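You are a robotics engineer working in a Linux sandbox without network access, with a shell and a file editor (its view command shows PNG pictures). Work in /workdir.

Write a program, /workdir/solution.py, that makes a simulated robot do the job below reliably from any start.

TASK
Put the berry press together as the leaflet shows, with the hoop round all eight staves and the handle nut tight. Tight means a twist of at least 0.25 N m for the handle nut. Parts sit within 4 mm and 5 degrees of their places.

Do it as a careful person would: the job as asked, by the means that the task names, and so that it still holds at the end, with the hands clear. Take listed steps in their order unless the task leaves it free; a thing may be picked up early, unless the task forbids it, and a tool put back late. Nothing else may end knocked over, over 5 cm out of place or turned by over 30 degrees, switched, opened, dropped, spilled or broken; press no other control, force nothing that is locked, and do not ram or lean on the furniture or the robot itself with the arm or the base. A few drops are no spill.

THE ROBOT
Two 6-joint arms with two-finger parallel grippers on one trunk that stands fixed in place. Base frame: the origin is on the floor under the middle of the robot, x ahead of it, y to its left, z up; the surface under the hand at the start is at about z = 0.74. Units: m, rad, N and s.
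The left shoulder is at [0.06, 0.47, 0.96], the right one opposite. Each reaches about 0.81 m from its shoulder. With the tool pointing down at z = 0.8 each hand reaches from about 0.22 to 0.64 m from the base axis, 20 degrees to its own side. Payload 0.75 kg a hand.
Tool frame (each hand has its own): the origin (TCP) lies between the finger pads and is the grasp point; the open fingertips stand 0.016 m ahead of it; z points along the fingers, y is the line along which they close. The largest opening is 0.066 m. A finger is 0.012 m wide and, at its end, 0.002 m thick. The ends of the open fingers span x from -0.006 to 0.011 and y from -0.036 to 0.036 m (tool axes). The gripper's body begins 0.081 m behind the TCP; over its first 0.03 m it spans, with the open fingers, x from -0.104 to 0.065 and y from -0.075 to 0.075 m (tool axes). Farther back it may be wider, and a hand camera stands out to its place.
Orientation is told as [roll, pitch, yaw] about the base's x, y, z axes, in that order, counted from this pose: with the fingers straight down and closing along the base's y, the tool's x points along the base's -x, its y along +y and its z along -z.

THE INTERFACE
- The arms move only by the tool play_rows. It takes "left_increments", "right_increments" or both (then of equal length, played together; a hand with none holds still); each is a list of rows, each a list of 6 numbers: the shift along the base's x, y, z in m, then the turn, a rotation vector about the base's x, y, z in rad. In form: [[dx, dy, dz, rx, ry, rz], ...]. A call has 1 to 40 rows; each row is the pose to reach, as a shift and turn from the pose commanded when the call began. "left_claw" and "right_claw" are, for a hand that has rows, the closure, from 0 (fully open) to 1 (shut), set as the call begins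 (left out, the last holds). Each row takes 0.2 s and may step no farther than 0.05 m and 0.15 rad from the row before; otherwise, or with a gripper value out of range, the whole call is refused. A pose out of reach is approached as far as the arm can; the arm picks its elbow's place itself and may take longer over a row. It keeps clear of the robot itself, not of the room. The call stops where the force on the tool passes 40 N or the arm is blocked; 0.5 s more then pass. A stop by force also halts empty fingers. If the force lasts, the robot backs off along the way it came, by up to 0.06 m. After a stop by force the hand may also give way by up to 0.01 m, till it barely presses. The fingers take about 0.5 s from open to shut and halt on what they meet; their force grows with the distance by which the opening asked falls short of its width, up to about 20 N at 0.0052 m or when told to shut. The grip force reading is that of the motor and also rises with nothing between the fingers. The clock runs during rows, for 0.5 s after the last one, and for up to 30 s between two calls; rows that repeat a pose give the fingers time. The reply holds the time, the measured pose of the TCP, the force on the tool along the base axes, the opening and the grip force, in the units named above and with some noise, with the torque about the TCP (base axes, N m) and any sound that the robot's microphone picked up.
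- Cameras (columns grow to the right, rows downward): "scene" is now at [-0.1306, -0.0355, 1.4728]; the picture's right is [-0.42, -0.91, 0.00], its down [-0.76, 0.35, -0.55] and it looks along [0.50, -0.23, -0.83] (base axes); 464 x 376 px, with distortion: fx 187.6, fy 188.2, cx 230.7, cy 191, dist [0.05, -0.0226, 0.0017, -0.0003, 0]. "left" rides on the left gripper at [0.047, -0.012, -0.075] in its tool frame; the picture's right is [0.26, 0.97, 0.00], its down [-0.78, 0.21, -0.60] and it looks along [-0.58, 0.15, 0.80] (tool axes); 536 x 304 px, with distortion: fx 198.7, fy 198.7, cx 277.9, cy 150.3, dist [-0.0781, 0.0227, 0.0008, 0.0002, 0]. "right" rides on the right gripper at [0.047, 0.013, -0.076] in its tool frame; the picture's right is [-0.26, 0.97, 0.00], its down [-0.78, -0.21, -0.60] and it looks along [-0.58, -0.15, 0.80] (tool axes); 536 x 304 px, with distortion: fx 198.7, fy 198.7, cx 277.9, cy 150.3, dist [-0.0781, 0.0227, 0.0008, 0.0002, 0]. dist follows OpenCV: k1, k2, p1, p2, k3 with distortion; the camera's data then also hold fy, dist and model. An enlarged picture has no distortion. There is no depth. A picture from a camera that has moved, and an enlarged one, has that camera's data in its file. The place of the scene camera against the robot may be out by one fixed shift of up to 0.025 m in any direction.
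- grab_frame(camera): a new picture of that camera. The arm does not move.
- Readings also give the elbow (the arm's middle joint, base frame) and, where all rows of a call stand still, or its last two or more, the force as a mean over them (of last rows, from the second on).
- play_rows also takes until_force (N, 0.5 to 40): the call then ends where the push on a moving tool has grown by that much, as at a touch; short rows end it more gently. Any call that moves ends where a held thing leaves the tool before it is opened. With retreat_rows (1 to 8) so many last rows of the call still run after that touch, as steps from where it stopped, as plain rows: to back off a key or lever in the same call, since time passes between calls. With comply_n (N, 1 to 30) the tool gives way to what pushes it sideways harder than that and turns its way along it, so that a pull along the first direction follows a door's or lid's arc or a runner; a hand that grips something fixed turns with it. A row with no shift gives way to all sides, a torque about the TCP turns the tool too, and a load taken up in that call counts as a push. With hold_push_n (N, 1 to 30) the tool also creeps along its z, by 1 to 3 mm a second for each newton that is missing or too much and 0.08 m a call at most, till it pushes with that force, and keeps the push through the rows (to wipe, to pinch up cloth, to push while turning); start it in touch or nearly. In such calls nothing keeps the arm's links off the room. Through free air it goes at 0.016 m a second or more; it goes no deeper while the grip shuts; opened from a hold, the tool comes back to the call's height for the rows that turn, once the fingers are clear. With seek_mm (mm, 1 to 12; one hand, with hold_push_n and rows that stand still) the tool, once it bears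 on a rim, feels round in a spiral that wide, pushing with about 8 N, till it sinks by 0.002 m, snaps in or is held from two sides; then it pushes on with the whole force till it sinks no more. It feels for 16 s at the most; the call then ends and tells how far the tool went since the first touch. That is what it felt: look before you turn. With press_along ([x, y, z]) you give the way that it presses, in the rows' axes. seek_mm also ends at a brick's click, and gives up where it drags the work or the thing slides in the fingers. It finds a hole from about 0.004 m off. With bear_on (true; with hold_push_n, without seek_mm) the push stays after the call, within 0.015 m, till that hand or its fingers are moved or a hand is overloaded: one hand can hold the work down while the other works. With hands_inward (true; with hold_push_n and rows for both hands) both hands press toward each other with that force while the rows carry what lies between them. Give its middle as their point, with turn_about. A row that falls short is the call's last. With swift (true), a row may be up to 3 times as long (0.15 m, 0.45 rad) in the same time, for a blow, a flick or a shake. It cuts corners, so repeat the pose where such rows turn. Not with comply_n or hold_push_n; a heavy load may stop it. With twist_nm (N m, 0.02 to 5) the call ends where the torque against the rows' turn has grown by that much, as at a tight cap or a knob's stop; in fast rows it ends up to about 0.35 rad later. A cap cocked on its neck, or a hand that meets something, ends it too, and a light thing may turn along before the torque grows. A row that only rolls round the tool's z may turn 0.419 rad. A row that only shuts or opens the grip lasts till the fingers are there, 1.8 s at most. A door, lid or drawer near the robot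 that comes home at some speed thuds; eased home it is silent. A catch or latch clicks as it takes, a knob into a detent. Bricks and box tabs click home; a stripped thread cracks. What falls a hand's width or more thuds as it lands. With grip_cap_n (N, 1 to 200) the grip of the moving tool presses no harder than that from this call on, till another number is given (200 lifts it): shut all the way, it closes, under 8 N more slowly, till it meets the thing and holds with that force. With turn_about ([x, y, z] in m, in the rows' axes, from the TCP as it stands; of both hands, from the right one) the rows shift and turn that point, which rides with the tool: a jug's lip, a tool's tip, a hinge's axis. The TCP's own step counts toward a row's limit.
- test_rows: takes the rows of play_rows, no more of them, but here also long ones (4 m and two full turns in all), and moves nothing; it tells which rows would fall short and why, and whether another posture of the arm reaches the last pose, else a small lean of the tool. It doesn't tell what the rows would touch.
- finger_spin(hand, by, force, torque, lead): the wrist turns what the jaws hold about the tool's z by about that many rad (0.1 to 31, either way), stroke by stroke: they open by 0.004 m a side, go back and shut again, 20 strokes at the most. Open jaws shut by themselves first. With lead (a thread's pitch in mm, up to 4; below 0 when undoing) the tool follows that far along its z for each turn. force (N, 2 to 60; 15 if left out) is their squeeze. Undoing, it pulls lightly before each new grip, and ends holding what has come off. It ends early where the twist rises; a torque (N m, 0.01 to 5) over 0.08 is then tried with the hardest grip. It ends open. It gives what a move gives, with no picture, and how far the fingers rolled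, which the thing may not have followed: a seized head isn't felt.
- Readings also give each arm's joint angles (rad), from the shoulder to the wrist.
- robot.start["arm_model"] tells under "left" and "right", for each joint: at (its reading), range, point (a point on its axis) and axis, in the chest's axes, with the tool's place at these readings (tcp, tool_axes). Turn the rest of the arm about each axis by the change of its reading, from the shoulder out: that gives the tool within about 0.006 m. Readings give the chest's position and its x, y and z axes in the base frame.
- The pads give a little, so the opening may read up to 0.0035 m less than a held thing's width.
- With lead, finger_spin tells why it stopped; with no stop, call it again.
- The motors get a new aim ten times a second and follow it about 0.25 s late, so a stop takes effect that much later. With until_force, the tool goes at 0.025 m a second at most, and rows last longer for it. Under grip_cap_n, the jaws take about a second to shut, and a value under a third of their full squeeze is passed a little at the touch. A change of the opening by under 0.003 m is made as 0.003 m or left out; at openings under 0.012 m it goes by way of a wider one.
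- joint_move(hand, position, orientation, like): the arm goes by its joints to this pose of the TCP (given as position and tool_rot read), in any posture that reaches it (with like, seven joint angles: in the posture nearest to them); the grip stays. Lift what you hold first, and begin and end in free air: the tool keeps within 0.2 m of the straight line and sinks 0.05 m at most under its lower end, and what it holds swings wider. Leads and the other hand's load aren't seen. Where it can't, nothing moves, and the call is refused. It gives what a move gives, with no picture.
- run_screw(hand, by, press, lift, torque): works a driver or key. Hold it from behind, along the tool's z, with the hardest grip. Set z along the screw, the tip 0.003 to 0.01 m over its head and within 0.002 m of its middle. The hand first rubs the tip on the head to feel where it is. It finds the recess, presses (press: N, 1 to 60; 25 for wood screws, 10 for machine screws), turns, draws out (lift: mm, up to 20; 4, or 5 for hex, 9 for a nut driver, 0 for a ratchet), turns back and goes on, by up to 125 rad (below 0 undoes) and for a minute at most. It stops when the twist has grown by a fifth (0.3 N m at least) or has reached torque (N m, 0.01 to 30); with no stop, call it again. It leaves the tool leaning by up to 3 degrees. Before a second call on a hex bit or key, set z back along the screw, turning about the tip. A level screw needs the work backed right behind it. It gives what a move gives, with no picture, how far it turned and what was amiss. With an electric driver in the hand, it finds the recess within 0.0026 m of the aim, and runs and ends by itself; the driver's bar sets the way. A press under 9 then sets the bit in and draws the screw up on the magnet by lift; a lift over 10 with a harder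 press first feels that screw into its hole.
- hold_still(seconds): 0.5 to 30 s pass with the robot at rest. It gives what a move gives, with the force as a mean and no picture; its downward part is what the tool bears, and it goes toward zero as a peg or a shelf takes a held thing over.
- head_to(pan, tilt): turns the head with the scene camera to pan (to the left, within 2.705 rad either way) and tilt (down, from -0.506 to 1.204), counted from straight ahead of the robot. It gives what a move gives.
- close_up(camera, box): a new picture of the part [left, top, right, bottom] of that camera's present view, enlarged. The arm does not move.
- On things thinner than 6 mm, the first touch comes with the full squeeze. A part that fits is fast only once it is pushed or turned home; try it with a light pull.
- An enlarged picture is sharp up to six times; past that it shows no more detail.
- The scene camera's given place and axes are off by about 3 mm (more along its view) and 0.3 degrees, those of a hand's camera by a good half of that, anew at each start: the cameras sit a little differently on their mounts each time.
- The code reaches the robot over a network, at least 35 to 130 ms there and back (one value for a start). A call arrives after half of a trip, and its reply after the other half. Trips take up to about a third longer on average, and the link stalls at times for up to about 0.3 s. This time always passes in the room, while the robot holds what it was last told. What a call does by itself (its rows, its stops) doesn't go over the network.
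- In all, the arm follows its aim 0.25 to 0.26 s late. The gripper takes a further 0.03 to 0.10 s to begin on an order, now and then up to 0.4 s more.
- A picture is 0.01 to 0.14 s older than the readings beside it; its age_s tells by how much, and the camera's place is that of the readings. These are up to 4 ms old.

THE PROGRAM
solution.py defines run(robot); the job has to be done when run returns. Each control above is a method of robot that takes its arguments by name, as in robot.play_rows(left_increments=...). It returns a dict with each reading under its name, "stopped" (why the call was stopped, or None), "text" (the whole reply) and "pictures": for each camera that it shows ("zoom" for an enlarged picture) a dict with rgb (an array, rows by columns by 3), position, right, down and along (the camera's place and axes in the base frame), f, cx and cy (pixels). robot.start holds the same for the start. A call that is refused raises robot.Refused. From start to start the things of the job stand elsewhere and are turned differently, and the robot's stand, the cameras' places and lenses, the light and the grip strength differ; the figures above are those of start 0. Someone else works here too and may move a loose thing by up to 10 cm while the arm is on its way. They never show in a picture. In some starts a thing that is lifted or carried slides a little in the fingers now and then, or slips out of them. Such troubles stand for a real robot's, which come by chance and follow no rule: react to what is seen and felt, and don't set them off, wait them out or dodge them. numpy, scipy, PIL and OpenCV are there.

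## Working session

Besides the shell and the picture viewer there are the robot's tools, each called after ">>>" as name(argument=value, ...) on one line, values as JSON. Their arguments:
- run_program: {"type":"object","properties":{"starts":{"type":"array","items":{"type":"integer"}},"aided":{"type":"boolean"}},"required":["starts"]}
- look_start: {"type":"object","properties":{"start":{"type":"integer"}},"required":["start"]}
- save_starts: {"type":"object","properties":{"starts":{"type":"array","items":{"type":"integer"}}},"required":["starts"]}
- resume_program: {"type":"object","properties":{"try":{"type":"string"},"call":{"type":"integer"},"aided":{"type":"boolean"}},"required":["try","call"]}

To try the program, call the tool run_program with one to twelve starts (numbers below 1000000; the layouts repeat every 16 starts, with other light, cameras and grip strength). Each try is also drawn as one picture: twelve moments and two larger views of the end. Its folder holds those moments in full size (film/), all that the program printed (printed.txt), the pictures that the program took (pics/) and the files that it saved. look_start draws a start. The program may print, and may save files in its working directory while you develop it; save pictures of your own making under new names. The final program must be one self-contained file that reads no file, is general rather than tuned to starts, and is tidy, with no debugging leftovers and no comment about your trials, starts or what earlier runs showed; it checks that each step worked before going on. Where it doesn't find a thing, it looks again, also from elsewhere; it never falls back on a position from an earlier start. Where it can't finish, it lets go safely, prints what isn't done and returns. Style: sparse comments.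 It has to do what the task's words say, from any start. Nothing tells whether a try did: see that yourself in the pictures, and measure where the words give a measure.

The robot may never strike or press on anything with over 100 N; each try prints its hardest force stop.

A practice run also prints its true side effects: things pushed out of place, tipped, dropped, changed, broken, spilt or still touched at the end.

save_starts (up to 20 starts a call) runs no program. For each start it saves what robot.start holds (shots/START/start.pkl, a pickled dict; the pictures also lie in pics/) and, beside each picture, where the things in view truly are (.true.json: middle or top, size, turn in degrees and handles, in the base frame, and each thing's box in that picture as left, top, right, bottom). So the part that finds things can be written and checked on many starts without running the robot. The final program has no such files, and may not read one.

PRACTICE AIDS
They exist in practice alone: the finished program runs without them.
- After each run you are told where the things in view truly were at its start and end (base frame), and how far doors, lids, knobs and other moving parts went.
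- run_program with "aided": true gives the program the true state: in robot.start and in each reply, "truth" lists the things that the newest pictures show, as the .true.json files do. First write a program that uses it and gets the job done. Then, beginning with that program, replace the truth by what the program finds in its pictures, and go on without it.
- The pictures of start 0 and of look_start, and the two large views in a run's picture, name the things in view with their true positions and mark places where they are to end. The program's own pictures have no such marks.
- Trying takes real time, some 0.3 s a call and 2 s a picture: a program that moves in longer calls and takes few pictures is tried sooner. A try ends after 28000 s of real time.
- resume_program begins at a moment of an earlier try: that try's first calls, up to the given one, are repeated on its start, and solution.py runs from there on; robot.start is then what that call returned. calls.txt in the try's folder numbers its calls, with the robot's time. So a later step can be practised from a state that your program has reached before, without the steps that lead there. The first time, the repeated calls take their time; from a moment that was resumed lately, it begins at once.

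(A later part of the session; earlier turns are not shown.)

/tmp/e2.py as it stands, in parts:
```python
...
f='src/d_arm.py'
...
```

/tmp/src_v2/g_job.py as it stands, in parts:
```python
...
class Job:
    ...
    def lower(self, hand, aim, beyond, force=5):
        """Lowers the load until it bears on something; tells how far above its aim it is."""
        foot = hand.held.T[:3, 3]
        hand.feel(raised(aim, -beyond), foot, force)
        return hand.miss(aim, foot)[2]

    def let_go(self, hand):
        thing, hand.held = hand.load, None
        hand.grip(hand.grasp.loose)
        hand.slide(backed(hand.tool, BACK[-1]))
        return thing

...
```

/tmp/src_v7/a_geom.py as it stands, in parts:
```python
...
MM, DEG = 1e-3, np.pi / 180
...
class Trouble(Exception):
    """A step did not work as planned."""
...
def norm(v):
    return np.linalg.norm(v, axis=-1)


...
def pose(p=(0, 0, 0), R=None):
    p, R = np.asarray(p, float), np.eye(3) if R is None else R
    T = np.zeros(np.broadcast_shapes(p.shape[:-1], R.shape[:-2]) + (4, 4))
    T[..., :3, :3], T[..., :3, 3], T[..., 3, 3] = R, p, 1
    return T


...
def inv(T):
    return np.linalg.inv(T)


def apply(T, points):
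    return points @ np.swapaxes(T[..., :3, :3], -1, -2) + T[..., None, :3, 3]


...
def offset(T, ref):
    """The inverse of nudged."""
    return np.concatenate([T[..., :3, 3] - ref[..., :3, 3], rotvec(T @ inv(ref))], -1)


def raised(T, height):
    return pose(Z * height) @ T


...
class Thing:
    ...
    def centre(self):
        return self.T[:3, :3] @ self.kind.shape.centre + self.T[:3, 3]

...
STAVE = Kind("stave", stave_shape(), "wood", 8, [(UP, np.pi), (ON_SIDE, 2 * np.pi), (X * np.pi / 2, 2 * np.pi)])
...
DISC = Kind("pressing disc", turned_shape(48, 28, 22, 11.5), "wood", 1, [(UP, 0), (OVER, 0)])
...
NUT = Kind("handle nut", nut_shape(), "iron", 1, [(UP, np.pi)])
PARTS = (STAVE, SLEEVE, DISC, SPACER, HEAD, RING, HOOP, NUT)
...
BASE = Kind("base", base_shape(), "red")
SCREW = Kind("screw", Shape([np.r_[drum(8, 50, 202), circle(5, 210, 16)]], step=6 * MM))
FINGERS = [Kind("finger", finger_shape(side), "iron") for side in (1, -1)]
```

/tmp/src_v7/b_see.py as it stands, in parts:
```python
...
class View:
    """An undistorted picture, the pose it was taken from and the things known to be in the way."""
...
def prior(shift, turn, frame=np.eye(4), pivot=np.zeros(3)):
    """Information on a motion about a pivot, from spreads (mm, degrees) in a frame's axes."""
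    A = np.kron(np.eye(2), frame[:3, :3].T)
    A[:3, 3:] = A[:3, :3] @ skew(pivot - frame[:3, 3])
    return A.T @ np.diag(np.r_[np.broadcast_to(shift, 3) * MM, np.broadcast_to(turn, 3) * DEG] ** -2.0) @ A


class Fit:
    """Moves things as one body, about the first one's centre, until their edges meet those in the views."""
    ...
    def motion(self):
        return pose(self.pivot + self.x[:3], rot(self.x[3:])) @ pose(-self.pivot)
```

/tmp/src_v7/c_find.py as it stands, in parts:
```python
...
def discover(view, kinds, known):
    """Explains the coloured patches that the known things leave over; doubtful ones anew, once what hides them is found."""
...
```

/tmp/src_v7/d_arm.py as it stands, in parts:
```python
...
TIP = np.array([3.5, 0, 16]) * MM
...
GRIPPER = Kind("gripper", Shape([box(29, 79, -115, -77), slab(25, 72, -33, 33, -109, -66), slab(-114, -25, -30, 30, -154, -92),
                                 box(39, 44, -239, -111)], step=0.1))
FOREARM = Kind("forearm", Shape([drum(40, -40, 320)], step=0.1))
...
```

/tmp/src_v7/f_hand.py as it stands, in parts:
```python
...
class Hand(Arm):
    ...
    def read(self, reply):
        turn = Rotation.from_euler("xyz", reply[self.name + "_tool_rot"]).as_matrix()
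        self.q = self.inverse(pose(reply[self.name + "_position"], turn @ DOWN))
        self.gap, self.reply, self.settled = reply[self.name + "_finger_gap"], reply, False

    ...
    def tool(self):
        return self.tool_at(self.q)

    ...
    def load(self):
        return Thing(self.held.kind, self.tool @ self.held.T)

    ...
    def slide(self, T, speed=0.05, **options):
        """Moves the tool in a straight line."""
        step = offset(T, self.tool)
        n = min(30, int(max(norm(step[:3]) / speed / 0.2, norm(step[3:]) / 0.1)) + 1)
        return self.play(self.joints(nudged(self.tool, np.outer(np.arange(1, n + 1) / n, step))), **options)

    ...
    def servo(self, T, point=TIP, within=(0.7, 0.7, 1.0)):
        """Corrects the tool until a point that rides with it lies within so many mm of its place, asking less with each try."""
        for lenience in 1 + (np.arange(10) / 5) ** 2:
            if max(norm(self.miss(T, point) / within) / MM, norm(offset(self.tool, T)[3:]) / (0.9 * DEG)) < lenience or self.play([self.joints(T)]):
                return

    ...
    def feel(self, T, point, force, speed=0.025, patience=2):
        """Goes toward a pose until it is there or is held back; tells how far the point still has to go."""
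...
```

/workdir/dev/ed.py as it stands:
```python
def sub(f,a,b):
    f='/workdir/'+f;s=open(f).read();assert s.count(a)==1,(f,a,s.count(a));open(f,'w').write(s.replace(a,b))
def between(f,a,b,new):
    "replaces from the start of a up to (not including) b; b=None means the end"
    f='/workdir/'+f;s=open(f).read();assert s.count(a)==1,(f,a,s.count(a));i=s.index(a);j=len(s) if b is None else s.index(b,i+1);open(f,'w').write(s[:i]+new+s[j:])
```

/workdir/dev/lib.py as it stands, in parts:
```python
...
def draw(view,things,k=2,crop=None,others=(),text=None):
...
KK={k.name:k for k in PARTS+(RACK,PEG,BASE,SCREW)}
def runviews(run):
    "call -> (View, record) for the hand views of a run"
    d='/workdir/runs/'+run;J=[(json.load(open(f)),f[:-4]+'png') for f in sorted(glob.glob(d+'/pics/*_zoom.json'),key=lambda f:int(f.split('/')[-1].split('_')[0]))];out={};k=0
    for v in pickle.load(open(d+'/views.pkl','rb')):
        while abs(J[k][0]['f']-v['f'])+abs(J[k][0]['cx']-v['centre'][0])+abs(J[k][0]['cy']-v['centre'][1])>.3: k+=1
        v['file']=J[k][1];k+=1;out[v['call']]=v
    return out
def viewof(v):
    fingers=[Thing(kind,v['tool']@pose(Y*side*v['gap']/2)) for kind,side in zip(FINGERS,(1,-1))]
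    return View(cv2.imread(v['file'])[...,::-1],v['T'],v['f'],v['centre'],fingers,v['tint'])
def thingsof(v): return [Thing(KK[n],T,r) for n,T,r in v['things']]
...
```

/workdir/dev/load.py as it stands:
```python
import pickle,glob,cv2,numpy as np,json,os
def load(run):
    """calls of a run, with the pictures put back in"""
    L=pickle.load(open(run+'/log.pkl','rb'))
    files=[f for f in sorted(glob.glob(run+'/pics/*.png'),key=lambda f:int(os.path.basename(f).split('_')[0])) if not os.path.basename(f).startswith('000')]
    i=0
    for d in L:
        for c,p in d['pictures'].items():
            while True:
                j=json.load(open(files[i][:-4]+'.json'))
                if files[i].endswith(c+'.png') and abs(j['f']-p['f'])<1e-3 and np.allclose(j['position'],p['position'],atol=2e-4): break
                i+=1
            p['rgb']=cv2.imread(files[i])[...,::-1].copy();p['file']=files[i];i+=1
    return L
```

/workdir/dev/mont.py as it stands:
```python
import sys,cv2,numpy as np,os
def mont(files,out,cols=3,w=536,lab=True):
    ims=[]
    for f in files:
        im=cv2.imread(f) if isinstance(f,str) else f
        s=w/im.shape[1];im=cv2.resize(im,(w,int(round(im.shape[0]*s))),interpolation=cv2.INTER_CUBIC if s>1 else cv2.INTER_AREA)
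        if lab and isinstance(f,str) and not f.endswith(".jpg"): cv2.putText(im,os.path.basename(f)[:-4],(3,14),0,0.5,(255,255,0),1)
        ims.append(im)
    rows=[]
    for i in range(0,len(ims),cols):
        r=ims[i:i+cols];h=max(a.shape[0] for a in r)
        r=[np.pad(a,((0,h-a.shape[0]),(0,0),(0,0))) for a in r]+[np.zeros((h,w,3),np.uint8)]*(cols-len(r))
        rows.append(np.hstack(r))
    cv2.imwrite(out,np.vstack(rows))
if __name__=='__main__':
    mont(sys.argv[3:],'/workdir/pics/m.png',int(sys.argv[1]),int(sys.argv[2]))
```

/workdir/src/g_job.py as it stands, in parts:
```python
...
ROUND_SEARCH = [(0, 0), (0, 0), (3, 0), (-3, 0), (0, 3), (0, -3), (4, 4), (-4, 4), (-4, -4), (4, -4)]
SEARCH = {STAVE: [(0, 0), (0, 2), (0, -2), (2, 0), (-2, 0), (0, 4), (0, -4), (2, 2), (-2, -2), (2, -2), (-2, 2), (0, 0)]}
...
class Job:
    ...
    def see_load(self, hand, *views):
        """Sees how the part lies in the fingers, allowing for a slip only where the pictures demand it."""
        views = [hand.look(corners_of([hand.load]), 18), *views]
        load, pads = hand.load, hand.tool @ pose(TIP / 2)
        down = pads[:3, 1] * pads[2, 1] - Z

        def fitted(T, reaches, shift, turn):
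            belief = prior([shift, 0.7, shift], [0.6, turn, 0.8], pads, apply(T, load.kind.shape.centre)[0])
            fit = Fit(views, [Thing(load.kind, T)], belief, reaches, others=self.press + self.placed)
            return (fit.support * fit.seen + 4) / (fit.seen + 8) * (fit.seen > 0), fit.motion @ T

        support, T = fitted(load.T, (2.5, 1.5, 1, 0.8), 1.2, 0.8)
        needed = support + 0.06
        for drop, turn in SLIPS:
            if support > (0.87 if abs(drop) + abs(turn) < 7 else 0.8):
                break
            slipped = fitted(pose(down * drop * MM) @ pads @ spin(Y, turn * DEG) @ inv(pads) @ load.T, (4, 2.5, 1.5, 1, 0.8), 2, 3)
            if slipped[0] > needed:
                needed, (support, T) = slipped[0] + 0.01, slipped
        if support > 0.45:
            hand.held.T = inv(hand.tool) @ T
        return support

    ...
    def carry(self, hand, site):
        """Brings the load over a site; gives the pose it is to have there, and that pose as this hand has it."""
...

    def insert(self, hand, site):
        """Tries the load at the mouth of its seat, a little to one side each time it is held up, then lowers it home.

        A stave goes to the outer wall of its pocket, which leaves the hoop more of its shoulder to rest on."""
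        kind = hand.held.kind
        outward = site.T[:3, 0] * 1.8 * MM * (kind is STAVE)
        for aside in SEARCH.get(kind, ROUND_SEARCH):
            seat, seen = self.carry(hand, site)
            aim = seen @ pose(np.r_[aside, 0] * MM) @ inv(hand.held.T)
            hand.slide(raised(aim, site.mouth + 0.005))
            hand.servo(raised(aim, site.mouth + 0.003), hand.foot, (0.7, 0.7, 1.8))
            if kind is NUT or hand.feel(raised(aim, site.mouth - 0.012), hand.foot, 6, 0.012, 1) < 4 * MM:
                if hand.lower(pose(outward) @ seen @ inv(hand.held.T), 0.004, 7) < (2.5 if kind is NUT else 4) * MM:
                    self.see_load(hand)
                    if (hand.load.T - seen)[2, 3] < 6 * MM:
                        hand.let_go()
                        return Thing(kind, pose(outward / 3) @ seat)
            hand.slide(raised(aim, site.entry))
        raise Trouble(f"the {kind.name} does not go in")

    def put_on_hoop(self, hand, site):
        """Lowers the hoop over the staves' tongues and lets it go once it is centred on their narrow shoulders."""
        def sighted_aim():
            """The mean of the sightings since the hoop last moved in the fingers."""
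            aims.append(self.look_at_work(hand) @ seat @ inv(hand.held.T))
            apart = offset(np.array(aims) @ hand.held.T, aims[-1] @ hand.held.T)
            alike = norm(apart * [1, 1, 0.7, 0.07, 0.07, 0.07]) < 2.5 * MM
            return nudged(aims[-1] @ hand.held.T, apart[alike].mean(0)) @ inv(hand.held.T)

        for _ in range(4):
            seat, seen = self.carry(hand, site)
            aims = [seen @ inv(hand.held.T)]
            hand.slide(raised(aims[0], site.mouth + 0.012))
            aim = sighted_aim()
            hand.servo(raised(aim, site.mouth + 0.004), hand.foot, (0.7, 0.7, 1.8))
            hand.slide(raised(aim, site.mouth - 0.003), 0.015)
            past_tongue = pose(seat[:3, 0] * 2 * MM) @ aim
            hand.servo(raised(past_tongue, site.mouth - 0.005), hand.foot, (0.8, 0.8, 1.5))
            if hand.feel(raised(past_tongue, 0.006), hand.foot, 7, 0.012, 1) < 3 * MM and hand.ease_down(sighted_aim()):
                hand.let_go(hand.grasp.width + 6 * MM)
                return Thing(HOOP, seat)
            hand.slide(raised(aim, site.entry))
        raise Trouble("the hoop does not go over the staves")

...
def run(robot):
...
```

View /workdir/pics/m.png

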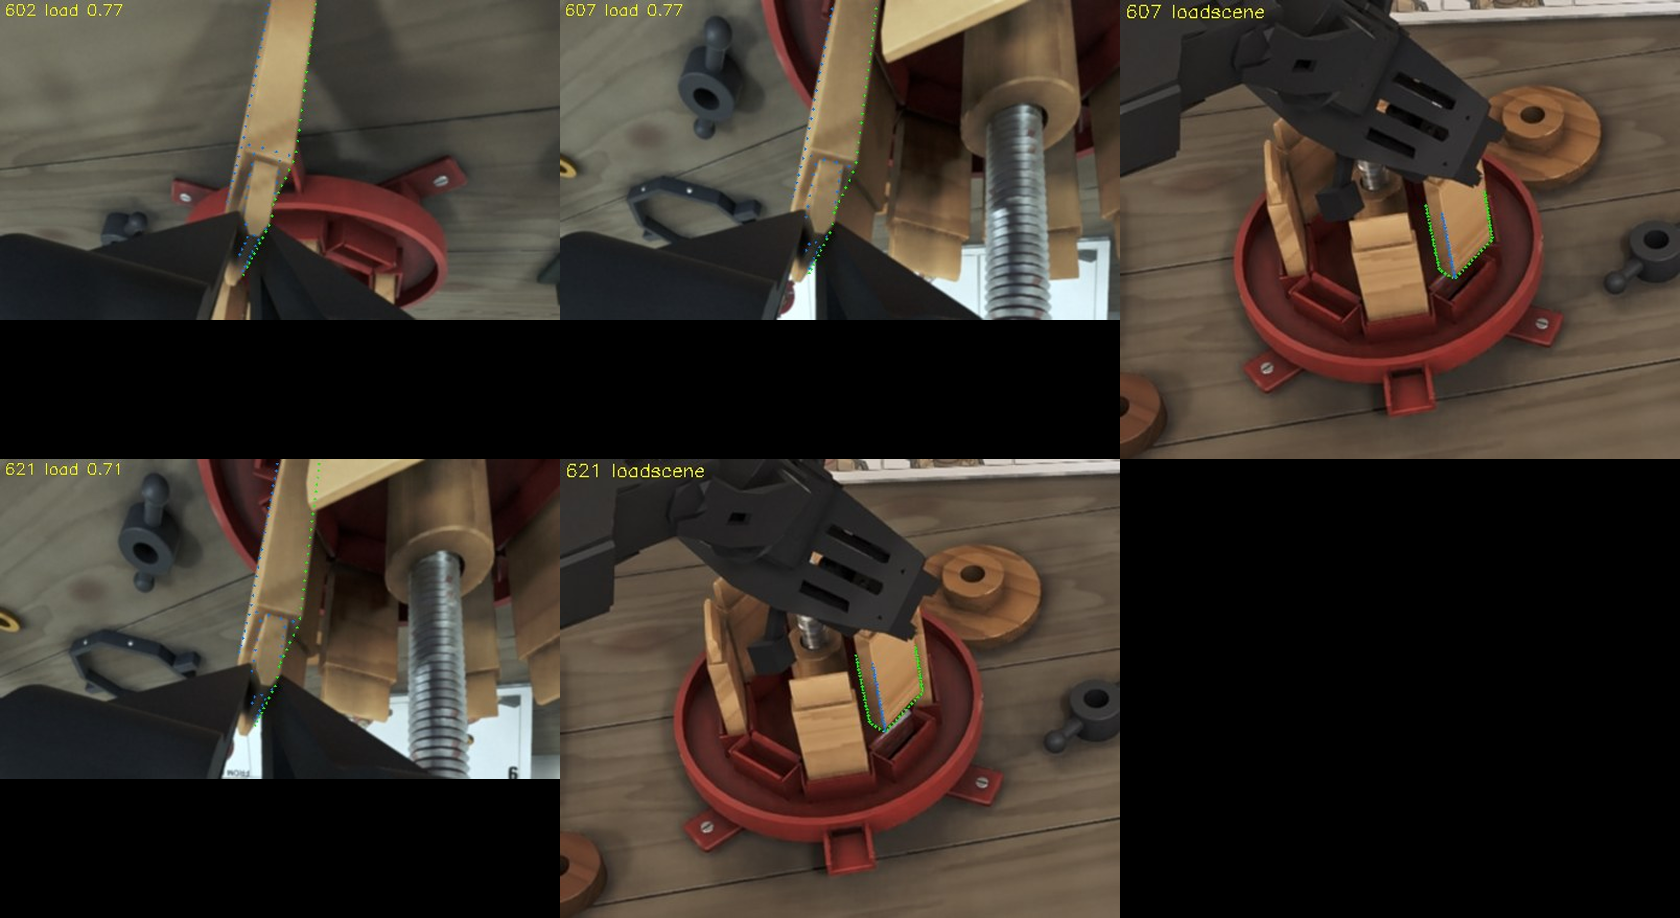

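```bash
cd /workdir; export OMP_NUM_THREADS=1 OPENBLAS_NUM_THREADS=1; cat > dev/t_load.py <<'E'
from lib import *
from multiprocessing import Pool
cv2.setNumThreads(1)
LK={'gripper':GRIPPER,'forearm':FOREARM}
def cases(run):
    d='/workdir/runs/'+run;J=[(json.load(open(f)),f[:-4]+'png') for f in sorted(glob.glob(d+'/pics/*_zoom.json'),key=lambda f:int(f.split('/')[-1].split('_')[0]))]
    k=0
    def same(j,v): return abs(j['f']-v['f'])+abs(j['cx']-v['centre'][0])+abs(j['cy']-v['centre'][1])<.3
    V=runviews(run); idx={f:i for i,(_,f) in enumerate(J)}
    for L in pickle.load(open(d+'/loads.pkl','rb')):
        v=V[L['hand']['call']]; i=idx[v['file']]; L['v']=v
        for s in L['scene']:
            s['file']=next(J[j][1] for j in range(i-1,i-4,-1) if same(J[j][0],s))
        yield L
def views_of(L):
    out=[viewof(L['v'])]
    for s in L['scene']:
        n=0;B=[]
        for name,T in s['blockers']:
            if name=='finger': B.append(Thing(FINGERS[n%2],T));n+=1
            else: B.append(Thing(LK[name],T))
        out.append(View(cv2.imread(s['file'])[...,::-1],s['T'],s['f'],s['centre'],B,s['tint']))
    return out
def terr(L,T,kind):
    c=[np.array(t['centre']) for t in L['truth'] if 'centre' in t]; p=apply(T,kind.shape.centre)[0]-L['shift']
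    return min((p-x for x in c),key=norm)/MM
def one(run):
    out=[]
    for L in cases(run):
        v=L['v'];kind=KK[v['held'][0]];x=offset(L['after'],L['before'])
        if norm(x[:3])<3*MM and norm(x[3:])<2*DEG: continue
        views=views_of(L);tool=v['tool'];pads=tool@pose(TIP/2);th=thingsof(v);others=[t for t in th if t.kind in(BASE,SCREW) or t.kind in PARTS and t.rest is None]
        def fitted(T,reaches,shift,turn):
            belief=prior([shift,0.7,shift],[0.6,turn,0.8],pads,apply(T,kind.shape.centre)[0])
            fit=Fit(views,[Thing(kind,T)],belief,reaches,others=others)
            return (fit.support*fit.seen+4)/(fit.seen+8)*(fit.seen>0),fit.seen,fit.motion@T
        s0,n0,T0=fitted(tool@L['before'],(2.5,1.5,1,.8),1.2,.8)
        s1,n1,T1=fitted(tool@L['after'],(1,.8),1.2,.8)
        y=offset(tool@L['after'],T0)
        if norm(y[:3])<1.5*MM and norm(y[3:])<1.5*DEG: continue
        out.append('%s #%d %-6s v%d s %.2f(%d)->%.2f(%d) d %.1f %.1f err %.1f->%.1f'%(run[2:],L['call'],kind.name[:6],len(views),s0,n0,L['sup'],n1,norm(y[:3])/MM,norm(y[3:])/DEG,norm(terr(L,T0,kind)),norm(terr(L,tool@L['after'],kind))))
    return out
if __name__=='__main__':
    R=[r.split('/')[-1] for p in sys.argv[1:] for r in sorted(glob.glob('/workdir/runs/'+p))]
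    for o in Pool(2).imap(one,R):
        for l in o: print(l)
E
cd dev; time python3 t_load.py '034*' '036*' 2>&1 | sed 's/_start/ /' | tail -90
```

```text
4 48 #116 sleeve v1 s 0.63(73)->0.81(55) d 2.2 1.7 err 2.2->3.7
4 48 #171 stave  v2 s 0.65(161)->0.89(159) d 3.0 1.9 err 3.5->2.8
4 48 #417 stave  v2 s 0.82(184)->0.89(191) d 2.8 1.3 err 3.1->2.0
4 48 #488 stave  v1 s 0.73(86)->0.80(73) d 4.7 1.5 err 3.3->7.6
4 48 #494 stave  v2 s 0.78(213)->0.84(216) d 1.5 0.3 err 1.9->0.7
4 48 #720 spacer v2 s 0.46(205)->0.73(212) d 3.0 9.7 err 4.5->3.1
4 48 #811 spacer v1 s 0.55(77)->0.67(68) d 1.1 3.8 err 2.9->3.0
4 48 #874 brass  v1 s 0.77(79)->0.85(74) d 1.3 5.6 err 4.4->4.7
4 49 #229 stave  v2 s 0.73(137)->0.81(144) d 3.1 0.4 err 3.3->1.0
4 49 #509 hoop   v2 s 0.31(511)->0.64(532) d 7.1 4.4 err 6.1->1.7
4 49 #671 spacer v2 s 0.64(81)->0.80(75) d 0.7 1.8 err 0.9->0.8
4 49 #974 brass  v1 s 0.74(77)->0.82(71) d 2.6 5.5 err 0.9->3.3
4 49 #979 brass  v2 s 0.71(128)->0.79(119) d 0.9 3.2 err 0.7->1.1
4 51 #149 stave  v2 s 0.75(157)->0.88(159) d 3.5 0.6 err 2.6->0.9
4 51 #347 stave  v1 s 0.65(33)->0.83(38) d 1.7 0.4 err 1.3->0.8
4 51 #496 stave  v1 s 0.74(126)->0.87(127) d 5.7 0.6 err 6.9->1.3
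4 51 #823 brass  v1 s 0.66(75)->0.76(73) d 1.0 5.7 err 0.5->1.1
4 51 #828 brass  v2 s 0.60(153)->0.82(154) d 0.5 10.8 err 1.4->1.7
4 51 #833 brass  v2 s 0.65(109)->0.75(108) d 0.8 6.2 err 0.7->1.0
4 51 #851 brass  v1 s 0.83(57)->0.91(54) d 0.6 2.2 err 0.8->1.1
4 53 #434 stave  v1 s 0.69(68)->0.80(66) d 4.0 1.9 err 2.6->5.3
4 53 #473 stave  v1 s 0.83(93)->0.89(108) d 3.9 0.3 err 0.5->4.1
4 53 #695 spacer v2 s 0.65(178)->0.81(179) d 1.2 4.0 err 1.7->0.9
4 53 #785 brass  v1 s 0.54(50)->0.85(50) d 10.3 10.4 err 0.5->1.6
4 60 #683 spacer v1 s 0.76(70)->0.82(74) d 1.6 2.7 err 1.6->1.4
4 60 #743 brass  v1 s 0.72(75)->0.83(71) d 1.4 5.4 err 2.7->3.9
4 61 #293 stave  v1 s 0.80(114)->0.86(114) d 9.8 0.5 err 5.6->4.8
4 61 #462 stave  v1 s 0.70(86)->0.90(84) d 1.8 0.7 err 1.9->1.5
4 61 #854 brass  v1 s 0.58(56)->0.75(48) d 1.1 2.2 err 2.1->2.0
4 62 #310 stave  v2 s 0.70(150)->0.86(161) d 2.7 1.7 err 1.9->0.7
4 62 #326 stave  v1 s 0.43(53)->0.76(31) d 29.7 18.1 err 2.7->13.4
4 62 #1042 thrust v1 s 0.64(96)->0.89(90) d 0.9 5.1 err 3.8->3.8
4 62 #1110 brass  v1 s 0.58(48)->0.78(46) d 10.1 10.5 err 0.2->2.1
6 66 #983 handle v1 s 0.58(146)->0.68(144) d 1.8 3.1 err 1.1->1.8
6 68 #387 stave  v1 s 0.81(109)->0.91(123) d 4.6 0.4 err 1.9->5.2
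6 68 #1250 brass  v1 s 0.51(51)->0.62(54) d 10.6 9.7 err 2.1->3.7
6 71 #174 stave  v1 s 0.72(46)->0.79(45) d 10.5 5.7 err 0.4->5.7
6 71 #273 stave  v1 s 0.83(112)->0.91(124) d 4.1 0.5 err 5.1->2.5
6 71 #346 stave  v1 s 0.68(64)->0.76(69) d 9.2 5.8 err 2.7->4.4
6 71 #429 stave  v1 s 0.78(100)->0.80(99) d 3.3 1.8 err 2.4->2.2
6 71 #486 stave  v1 s 0.72(75)->0.80(74) d 4.6 0.4 err 3.3->6.1
6 71 #492 stave  v2 s 0.75(219)->0.87(204) d 2.5 0.8 err 3.4->1.3
6 73 #642 hoop   v2 s 0.29(491)->0.71(494) d 6.9 3.3 err 6.6->0.7
6 73 #768 spacer v1 s 0.63(100)->0.84(97) d 1.9 0.3 err 2.0->0.4
6 73 #888 brass  v2 s 0.62(127)->0.70(125) d 0.9 5.8 err 1.1->1.4
6 73 #893 brass  v2 s 0.61(85)->0.70(83) d 0.5 2.8 err 2.4->2.1
6 73 #911 brass  v2 s 0.63(108)->0.78(104) d 1.6 5.9 err 0.8->2.0
6 73 #916 brass  v2 s 0.63(85)->0.75(82) d 2.8 5.3 err 2.4->0.7
6 73 #933 brass  v1 s 0.54(50)->0.88(49) d 0.9 3.4 err 1.3->1.9
6 74 #387 stave  v1 s 0.65(25)->0.73(27) d 3.6 0.6 err 2.3->5.0
6 74 #578 stave  v2 s 0.57(101)->0.81(108) d 6.4 4.0 err 3.1->0.3
6 74 #899 brass  v1 s 0.61(50)->0.80(48) d 9.9 10.5 err 1.1->2.6
6 74 #942 handle v1 s 0.40(133)->0.53(135) d 10.0 26.9 err 1.4->4.5
6 75 #183 sleeve v2 s 0.64(147)->0.74(107) d 2.6 5.7 err 2.5->2.7
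6 75 #439 stave  v2 s 0.72(44)->0.81(55) d 8.7 5.4 err 1.0->3.5
6 75 #444 stave  v2 s 0.71(54)->0.78(59) d 5.9 1.9 err 4.1->7.9
6 75 #544 stave  v2 s 0.64(61)->0.72(44) d 16.9 10.2 err 9.7->1.5
6 75 #549 stave  v2 s 0.61(44)->0.72(41) d 16.9 9.2 err 1.5->12.6
6 75 #554 stave  v2 s 0.68(41)->0.78(55) d 6.4 2.5 err 12.9->10.6
6 75 #573 stave  v2 s 0.64(54)->0.80(41) d 16.8 9.7 err 11.5->3.2
6 75 #578 stave  v2 s 0.64(43)->0.72(54) d 16.6 11.7 err 3.7->9.5
6 75 #583 stave  v2 s 0.70(51)->0.76(53) d 6.7 4.0 err 9.7->11.1
6 75 #644 stave  v2 s 0.64(52)->0.75(40) d 18.1 10.4 err 12.2->3.7
6 75 #1463 brass  v1 s 0.50(53)->0.81(48) d 1.1 3.1 err 1.0->1.7
6 79 #251 stave  v2 s 0.82(228)->0.92(231) d 2.1 0.4 err 3.1->1.4
6 79 #441 stave  v1 s 0.76(76)->0.84(72) d 9.4 0.6 err 5.7->5.4
6 79 #544 stave  v1 s 0.78(74)->0.86(72) d 4.1 0.7 err 0.6->3.9
6 79 #550 stave  v2 s 0.68(221)->0.82(224) d 5.0 0.5 err 3.9->1.7
6 79 #564 stave  v1 s 0.77(55)->0.83(63) d 5.0 1.5 err 1.6->4.0
6 79 #811 brass  v1 s 0.83(78)->0.90(77) d 1.3 2.3 err 2.2->1.2
6 79 #830 brass  v1 s 0.77(52)->0.86(51) d 1.0 3.4 err 0.7->1.4
real	0m4.329s
user	0m4.447s
sys	0m0.355s
```

```bash
cd /workdir; export OMP_NUM_THREADS=1 OPENBLAS_NUM_THREADS=1; cat > dev/t_r75.py <<'E'
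from lib import *
V=runviews('036_start75'); ims=[]
for c in (86,693):
    v=V[c]; view=viewof(v); th=thingsof(v)
    for kinds in (PARTS,(STAVE,)):
        f=discover(view,kinds,th); print(c,[(t.kind.name,t.rest,t.centre.round(3),round(t.score,2),round(t.shown,2)) for t in f])
        ims.append(draw(view,f,k=1))
cv2.imwrite('/workdir/pics/m.png',np.vstack([np.hstack(ims[:2]),np.hstack(ims[2:])]))
E
cd dev; python3 t_r75.py
```

```text
86 [('sleeve', 1, array([0.43, 0.4 , 0.76]), np.float64(0.92), np.float64(0.49))]
86 []
693 [('sleeve', 1, array([0.43, 0.4 , 0.76]), np.float64(0.94), np.float64(0.5))]
693 []
```

View /workdir/pics/m.png

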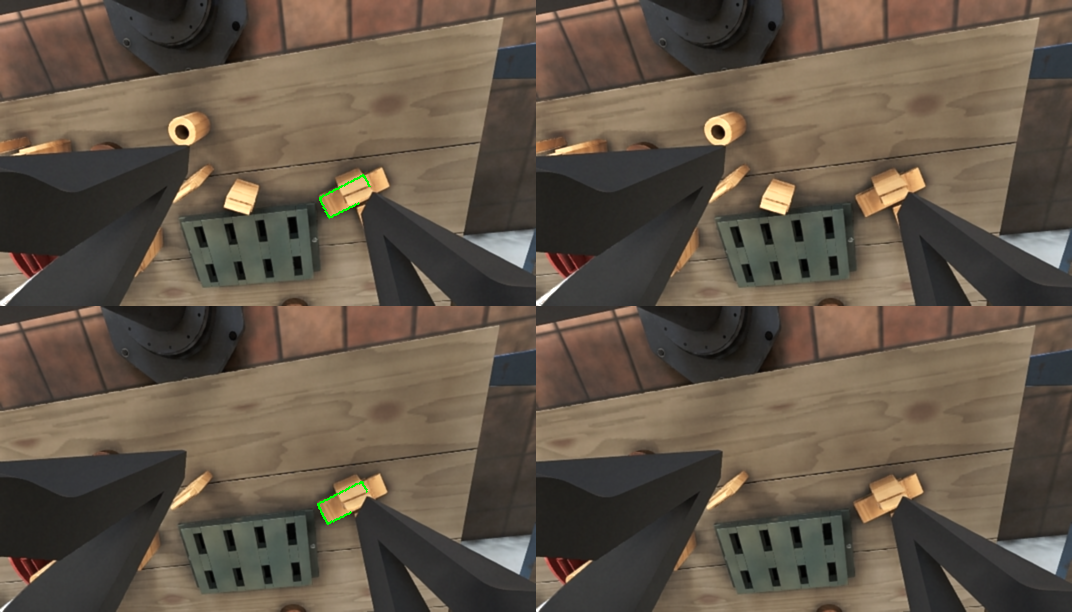

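```bash
cd /workdir; for d in runs/034* runs/036*; do awk -v D=${d#runs/} '/ PICK /{k=$4; h=$5; if(k=="pressing"||k=="thrust"||k=="brass"||k=="handle"){h=$6}; for(i=1;i<=NF;i++) if($i=="tilt") t=$(i+1); onp=($0 ~ /None real/)} /  lower/{s=$0; sub(/.*\[/,"",s); sub(/\]/,"",s); n=split(s,a," "); if(onp && k!="stave" && a[3]>3){f=1; msg=D" "$2" "k" "h" tilt "t" left "a[3]; next}} f&&/play/{s=$0; sub(/.*play/,"",s); print msg" |"substr(s,1,75); f=0}' $d/log.txt; done
```

```text
034_start49 #653 spacer left tilt 54 left 13.5 | l 9  err [ 3.1 -5.4 11.9] [-0.7 -0.1  0.2] q 0.71 0.66 F [ 1.4  0.4 -5.1] 
034_start51 #621 pressing right tilt 24 left 28.6 | r 10  err [ 2.7 -1.3  9.8] [ 0.1 -1.2 -0.1] q 1.35 1.73 F [-1.3 -0.1 -6.7]
036_start66 #881 thrust right tilt 9 left 17. | r 5  err [0.2 2.  0.9] [0.1 0.6 0.1] q 1.16 1.45 F [-0.3 -0.2 -6.7]  gap 3
036_start68 #113 sleeve right tilt 46 left 103.3 | r 10  err [-1.7 -4.2  8.6] [-1.   0.3  0.2] q 1.01 0.96 F [-2.2 -1.5 -6.9]
036_start68 #1129 spacer left tilt 35 left 43. | l 4  err [0.7 0.3 6.2] [-0.1 -0.2  0.4] q 0.99 0.95 F [ 1.2 -0.7 -5.3]  ga
036_start68 #1228 brass right tilt 30 left 7.1 | r 4  err [-0.4 -1.3 -2. ] [-0.8  0.6  0. ] q 0.88 1.06 F [ 0.7 -0.3 -6.5] 
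036_start70 #118 sleeve left tilt 66 left 135.7 | l 6  err [-1.9 -1.9  9.3] [ 0.1  0.2 -0.8] q 0.82 0.62 F [-1.1  1.6 -6.3] 
036_start70 #154 sleeve left tilt 66 left 4.3 |_rows stopped in row 11 (left hand): the force on the tool passed its limit
036_start73 #124 sleeve right tilt 35 left 3.5 | r 3  err [-2.6 -1.1 -2.2] [-0.2  1.  -0.2] q 1.79 0.59 F [-0.7  1.  -2.2] 
036_start73 #905 brass right tilt 9 left 8. | r 4  err [ 3.9  3.3 10.7] [ 0.5 -0.7 -1.1] q 1.12 1.42 F [ 0.1  0.2 -6.6] 
036_start74 #841 thrust right tilt 0 left 10.7 | r 5  err [-0.3 -0.1  9.1] [ 0.1 -0.8 -0.1] q 1.19 1.53 F [ 1.2  0.9 -7.6] 
036_start75 #177 sleeve left tilt 46 left 159.9 | l 4  err [ 0.1 -0.7  4.8] [-0.6 -0.3 -0.2] q 0.85 0.87 F [-7.8 11.9 -4.9] 
036_start75 #218 sleeve left tilt 46 left 138.6 | l 6  err [ 1.  -2.  15.5] [-0.3 -0.1  0.6] q 0.80 1.01 F [-1.9  3.7 -5.4] 
036_start75 #1247 pressing right tilt 30 left 82.3 | r 5  err [ 0.5  0.6 10.6] [ 0.4 -0.7  0.4] q 1.09 0.99 F [-2.4 -4.  -6.8] 
```

```bash
cd /workdir; python3 - <<'E'
import sys; sys.path.insert(0,'dev')
from ed import *
sub('src/g_job.py','''SLIPS = ''','''SETTLES = {NUT: 2.5, DISC: 5, STAVE: 8}  # mm above its seat from which a part may be let go
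SLIPS = ''')
between('src/g_job.py','''    def insert(self, hand, site):''','''    def put_on_hoop(''','''    def insert(self, hand, site):
        """Tries the load at the mouth of its seat, a little to one side each time it is held up, then lowers it home.

        A stave goes to the outer wall of its pocket, which leaves the hoop more of its shoulder to rest on."""
        kind = hand.held.kind
        outward = site.T[:3, 0] * 1.8 * MM * (kind is STAVE)
        for aside in SEARCH.get(kind, ROUND_SEARCH):
            seat, seen = self.carry(hand, site)
            aim = seen @ pose(np.r_[aside, 0] * MM) @ inv(hand.held.T)
            hand.slide(raised(aim, site.mouth + 0.005))
            hand.servo(raised(aim, site.mouth + 0.003), hand.foot, (0.7, 0.7, 1.8))
            entered = kind is NUT or hand.feel(raised(aim, site.mouth - 0.012), hand.foot, 6, 0.012, 1) < 4 * MM
            if entered and self.lower_home(hand, pose(outward) @ seen, site.mouth):
                hand.let_go()
                return Thing(kind, pose(outward / 3) @ seat)
            hand.slide(raised(aim, site.entry))
        raise Trouble(f"the {kind.name} does not go in")

    def lower_home(self, hand, seat, mouth):
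        """Tells whether to let go: the load is home, or it binds both ways and will slide home once it is free."""
        aim, settles = seat @ inv(hand.held.T), SETTLES.get(hand.held.kind, 14) * MM
        for _ in range(3):
            if hand.lower(aim, 0.004, 7) < settles:
                self.see_load(hand)
                if (hand.load.T - seat)[2, 3] < settles + 3 * MM:
                    break
            if hand.feel(raised(aim, mouth), hand.foot, 12) < 10 * MM:
                return False
        return True

''')
sub('src/g_job.py','''            return (fit.support * fit.seen + 4) / (fit.seen + 8) * (fit.seen > 0), fit.motion @ T

        support, T = fitted(load.T, (2.5, 1.5, 1, 0.8), 1.2, 0.8)
        needed = support + 0.06
''','''            return (fit.support * fit.seen + 4) / (fit.seen + 8) * (fit.seen > 0), fit.motion @ T, fit.seen

        support, T, seen = fitted(load.T, (2.5, 1.5, 1, 0.8), 1.2, 0.8)
        needed = support + np.clip(9 / (seen + 1), 0.06, 0.2)
''')
sub('src/g_job.py','''                needed, (support, T) = slipped[0] + 0.01, slipped
''','''                needed, (support, T, _) = slipped[0] + 0.01, slipped
''')
E
grep -n "def insert" -A3 src/g_job.py | head -12; grep -c "def put_on_hoop" src/g_job.py
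for d in runs/03[0-6]*; do grep -B12 -A0 "TROUBLE.*\(left the tool\|slipped out\)" $d/log.txt | grep "load sup\|play.*STOP\|TROUBLE" | tail -2 | head -1| cut -c1-120 | sed "s/^/${d#runs/} /"; done; grep -A8 "TROUBLE.*left the tool" runs/036_start7[13]/log.txt | grep "found\|FREE" | cut -c1-150;  grep -B25 "TROUBLE.*left the tool" runs/036_start7[13]/log.txt | grep "PICK" | cut -c1-170
```

```text
289:    def insert(self, hand, site):
290-        """Tries the load at the mouth of its seat, a little to one side each time it is held up, then lowers it home.
291-
292-        A stave goes to the outer wall of its pocket, which leaves the hoop more of its shoulder to rest on."""
1
034_start51 1004.8 #787      play r 4  err [-0.3  0.6 -0.4] [0.3 0.2 0.2] q 2.09 0.68 F [ 0.2 -0.2  0.2]  gap 0.0 STOP
034_start62 1105.2 #1007      play r 17 m err [ -88.4 -118.3  -33.7] [ -1.8   6.7 -66.8] q 1.91 1.36 F [-0.5 -0.6 -0.2]  gap 0.0 STO
035_start38 1211.3 #982      play r 4  err [-0.   0.3 -0. ] [ 0.   0.1 -0.1] q 1.99 1.34 F [0.2 0.5 0.1]  gap 0.0 STOP
036_start70  229.0 #156      play l 23 m err [ 119.  -558.9 -239.4] [-34.5 -36.7 -53.6] q 0.96 0.62 F [ 0.2 -1.1 -1.3]  gap 0.0 STOP
036_start71  909.9 #738      play r 16 mFalse err [ 3.4 -1.3 -3.3] [-0.9  2.5 -0.3] q 1.33 1.41 F [2.6 0.6 1.3]  gap 0.0 STOP
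036_start73 1048.1 #809      play r 15 m err [-99.7 -97.9 -50.8] [ -7.6   6.9 -83.3] q 1.98 1.32 F [ 0.1  0.  -0.5]  gap 0.0 STOP
runs/036_start71/log.txt- 909.9 #738 FREE [(None, 65.6), ('thrust head', 0.0)]
runs/036_start71/log.txt- 919.9 #755   found thrust head [ 542.6 -358.   748. ] rest 0 score 0.96
runs/036_start73/log.txt-1048.1 #809 FREE [(None, 21.8), ('thrust head', 0.0)]
runs/036_start73/log.txt-1053.9 #831   found thrust head [ 344.7 -451.4  748. ] rest 0 score 0.96
runs/036_start71/log.txt- 879.5 #718 PICK thrust head right at [ 366.7 -543.7  748. ] rest 0 w 36 tilt 9 skew 0 cost 0.3 to [ 458.  -210.2  909.5] None real 1695
runs/036_start73/log.txt-1023.7 #790 PICK thrust head right at [ 343.4 -451.4  748. ] rest 0 w 36 tilt 14 skew 0 cost 0.3 to [ 494.5 -187.   909.5] None real 1977
```

```bash
cd /workdir; for d in runs/034* runs/036*; do echo "== ${d#runs/}"; awk '/ PICK /{on=($4=="thrust"); n=0; if(on){s=$0; sub(/.*rest/,"",s); print substr(s,1,28)}} on&&/load sup/&&n<2{n++; s=$0; sub(/.*load/,"",s); print "  ",s, g} /gap/{g=$NF} on&&/TROUBLE/{print "   DROP"}' $d/log.txt | tr '\n' ' ' | sed 's/  */ /g; s/seen [0-9]* //g'| cut -c1-330; echo; done
```

```text
== 034_start48
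 0 w 36 tilt 0 skew 0 cost 0 sup 0.87 [0.5 0.6 0.4] [ 0. -0.7 -0. ] truth [5.3 0.2 1.2] 35.2 sup 0.85 [ 0.5 0.3 -0.8] [-0.3 0.2 -0.1] truth [-2.2 3.1 1.2] 35.2 

== 034_start49
 0 w 36 tilt 30 skew 0 cost sup 0.89 [ 2. -0.2 1.2] [0.1 0.6 0.1] truth [ 0.8 -0.6 1.3] 34.4 sup 0.90 [-0.4 -0.1 0.2] [-0.1 0. -0.1] truth [-0.3 -0.1 1.3] 34.4 

== 034_start51
 0 w 36 tilt 0 skew 0 cost 0 sup 0.90 [0.6 0. 0. ] [ 0.1 -0.4 0. ] truth [-0.6 -0.4 0.3] 35.3 sup 0.86 [0.1 0.1 0.2] [-0.3 0.1 -0. ] truth [ 0.5 -0.5 1. ] 35.3 

== 034_start53
 0 w 36 tilt 0 skew 0 cost 0 sup 0.88 [-0.3 0.1 0.6] [ 0.1 -0.5 -0. ] truth [-2.1 0.9 -0.4] 35.3 sup 0.93 [0.1 0.1 0.3] [-0.1 0.3 0. ] truth [-0. 0.4 0.5] 35.3 

== 034_start60
 0 w 36 tilt 9 skew 0 cost 0 sup 0.88 [-0. -0.5 0.3] [ 0.1 -0.1 0. ] truth [-0.2 -1.6 0.2] 35.3 sup 0.91 [-0.3 -0.2 0.7] [-0.2 -0.3 -0.1] truth [-1.7 -0.6 -0. ] 35.3 

== 034_start61
 0 w 36 tilt 0 skew 0 cost 0 sup 0.87 [-0.4 0.9 -0.3] [-0.1 -0.4 -0. ] truth [-3.7 -1.4 2.4] 35.4 sup 0.88 [ 0.3 -0. -0.2] [-0.4 0.2 -0.1] truth [-2. 1.3 1.3] 35.4 

== 034_start62
 0 w 36 tilt 18 skew 0 cost sup 0.90 [ 1. -0.1 0.7] [0. 0.1 0. ] truth [3.6 0.1 0.2] 34.2 DROP 0 w 36 tilt 14 skew 0 cost sup 0.89 [-0.6 -0.1 -0.2] [-0. -5.9 -0.1] truth [ 3.8 -0.2 0.1] 34.2 sup 0.93 [ 0. 0.1 -0. ] [-0.1 -0.4 -0.1] truth [-0. 0.6 1.8] 34.2 

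== 036_start66
 0 w 36 tilt 9 skew 0 cost 0 sup 0.90 [-0.7 -0.3 0.3] [ 0.1 -1. -0. ] truth [-0.6 0.1 0.2] 35.1 sup 0.91 [-0.1 -0.1 0.4] [ 0. -0.8 0. ] truth [-1.5 -0.7 0.6] 35.1 

== 036_start68
 0 w 36 tilt 35 skew 0 cost sup 0.81 [-1.8 -0.3 1.6] [0. 0.3 0.1] truth [-2. 1. 1.] 34.2 sup 0.94 [0.2 0.1 0.6] [-0.1 0.2 0.1] truth [-0.1 0. 0.4] 34.2 

== 036_start70

== 036_start71
 0 w 36 tilt 9 skew 0 cost 0 sup 0.92 [-0.9 0.3 0.4] [-0. -0.3 0.1] truth [ 3.6 -1.1 1.9] 34.6 DROP 0 w 36 tilt 0 skew 0 cost 0 sup 0.89 [0.3 0.2 0.4] [ 0.1 -0.5 0. ] truth [0.7 0.8 1.2] 35.4 sup 0.91 [0.1 0.1 0.1] [ 0. -0. 0.] truth [-1.1 0.8 0.1] 35.4 

== 036_start73
 0 w 36 tilt 14 skew 0 cost sup 0.90 [-0.4 0.2 0.4] [ 0. -0.3 0. ] truth [-0.3 -0.5 1.1] 34.4 DROP 0 w 36 tilt 9 skew 0 cost 0 sup 0.90 [-0. 0.2 0.4] [ 0.1 -0.3 0.1] truth [-0.2 -1.1 0.7] 35.3 sup 0.90 [-0.1 -0.2 0.9] [-0.1 0. -0.1] truth [-0.4 -0.7 1.2] 35.1 

== 036_start74
 0 w 36 tilt 0 skew 0 cost 0 sup 0.87 [0.1 0.9 0.3] [ 0. -0.4 0. ] truth [-0.9 1.2 2.5] 35.5 sup 0.88 [ 0.2 -0.2 0.4] [-0.1 -0.2 -0.1] truth [-0.5 1.7 1.5] 35.5 

== 036_start75
 0 w 36 tilt 30 skew 0 cost sup 0.80 [-0.5 -0. 1. ] [-0. 0.3 -0. ] truth [-1.5 -0.6 0.7] 34.6 sup 0.91 [ 0.6 0. -0.6] [-0.2 0.3 0.2] truth [-0.6 -0.9 1. ] 34.6 

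== 036_start79
 0 w 36 tilt 14 skew 0 cost sup 0.91 [ 0.1 -0.2 0.4] [ 0.1 -0.2 0.1] truth [-0.8 -0.6 1.5] 35.5 sup 0.90 [ 1.3 -0. 3.4] [-0.2 -1. -0. ] truth [-0.7 0.2 0.5] 34.6 
```

```bash
cd /workdir; export OMP_NUM_THREADS=1 OPENBLAS_NUM_THREADS=1; cat > dev/t_slides.py <<'E'
from lib import *
import re
for d in sorted(glob.glob('/workdir/runs/0[23]*')):
    try: Ls=pickle.load(open(d+'/loads.pkl','rb'))
    except Exception: continue
    log=open(d+'/log.txt').read(); picks=[int(m) for m in re.findall(r'#(\d+) PICK',log)]; out=[]
    for a,b in zip(picks,picks[1:]+[9999]):
        S=[L for L in Ls if a<L['call']<=b][:2]
        if len(S)<2: continue
        kind=KK[S[0]['hand']['held'][0]]; T0,T1=S[0]['before'],S[1]['after']; p=apply(inv(T0),TIP*.7)
        dd=apply(T1,p)[0]-TIP*.7; down=-S[1]['hand']['tool'][2,:3]
        if dd@down>3*MM and S[1]['sup']>.6: out.append('%s#%d %.1f/%.0f'%(kind.name[:6],S[1]['call'],dd@down/MM,norm(offset(T1,T0)[3:])/DEG))
    drops=[re.findall(r'PICK (\w+)',log[:m.start()])[-1] for m in re.finditer(r'TROUBLE.*(left the tool|slipped out)',log) if 'PICK' in log[:m.start()]]
    print(d.split('/')[-1],len(picks),' '.join(out),drops or '')
E
cd dev; python3 t_slides.py
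```

```text
023_start19 20  
023_start21 1  
023_start22 19 stave#419 6.9/1 
023_start23 20  
023_start25 27 stave#285 4.8/0 stave#476 5.5/1 
023_start26 21  
023_start27 18  
024_start22 0  
025_start22 0  
028_start22 0  
029_start32 16  ['sleeve']
029_start34 22  
029_start36 26  ['spacer']
029_start38 22  ['thrust']
029_start40 22  
029_start43 19  
029_start47 20  
030_start22 0  
031_start22 0  
032_start22 0  
033_start22 0  
034_start48 22 stave#171 3.1/4 stave#257 3.1/1 stave#417 4.4/2 spacer#720 4.6/10 
034_start49 21 stave#229 4.1/1 hoop#509 5.7/4 
034_start51 19 stave#149 3.9/2 stave#502 6.5/0 ['brass']
034_start53 19 spacer#695 6.3/4 
034_start60 17  
034_start61 20 stave#293 9.9/1 stave#462 5.0/1 
034_start62 21  ['thrust']
035_start38 3  ['thrust']
036_start66 21  
036_start68 21 stave#387 5.0/1 
036_start70 1  ['sleeve']
036_start71 19 stave#278 5.1/1 ['thrust']
036_start73 22 spacer#774 5.1/1 ['thrust']
036_start74 19  
036_start75 20  
036_start79 20 stave#441 9.5/1 thrust#776 3.3/1 
```

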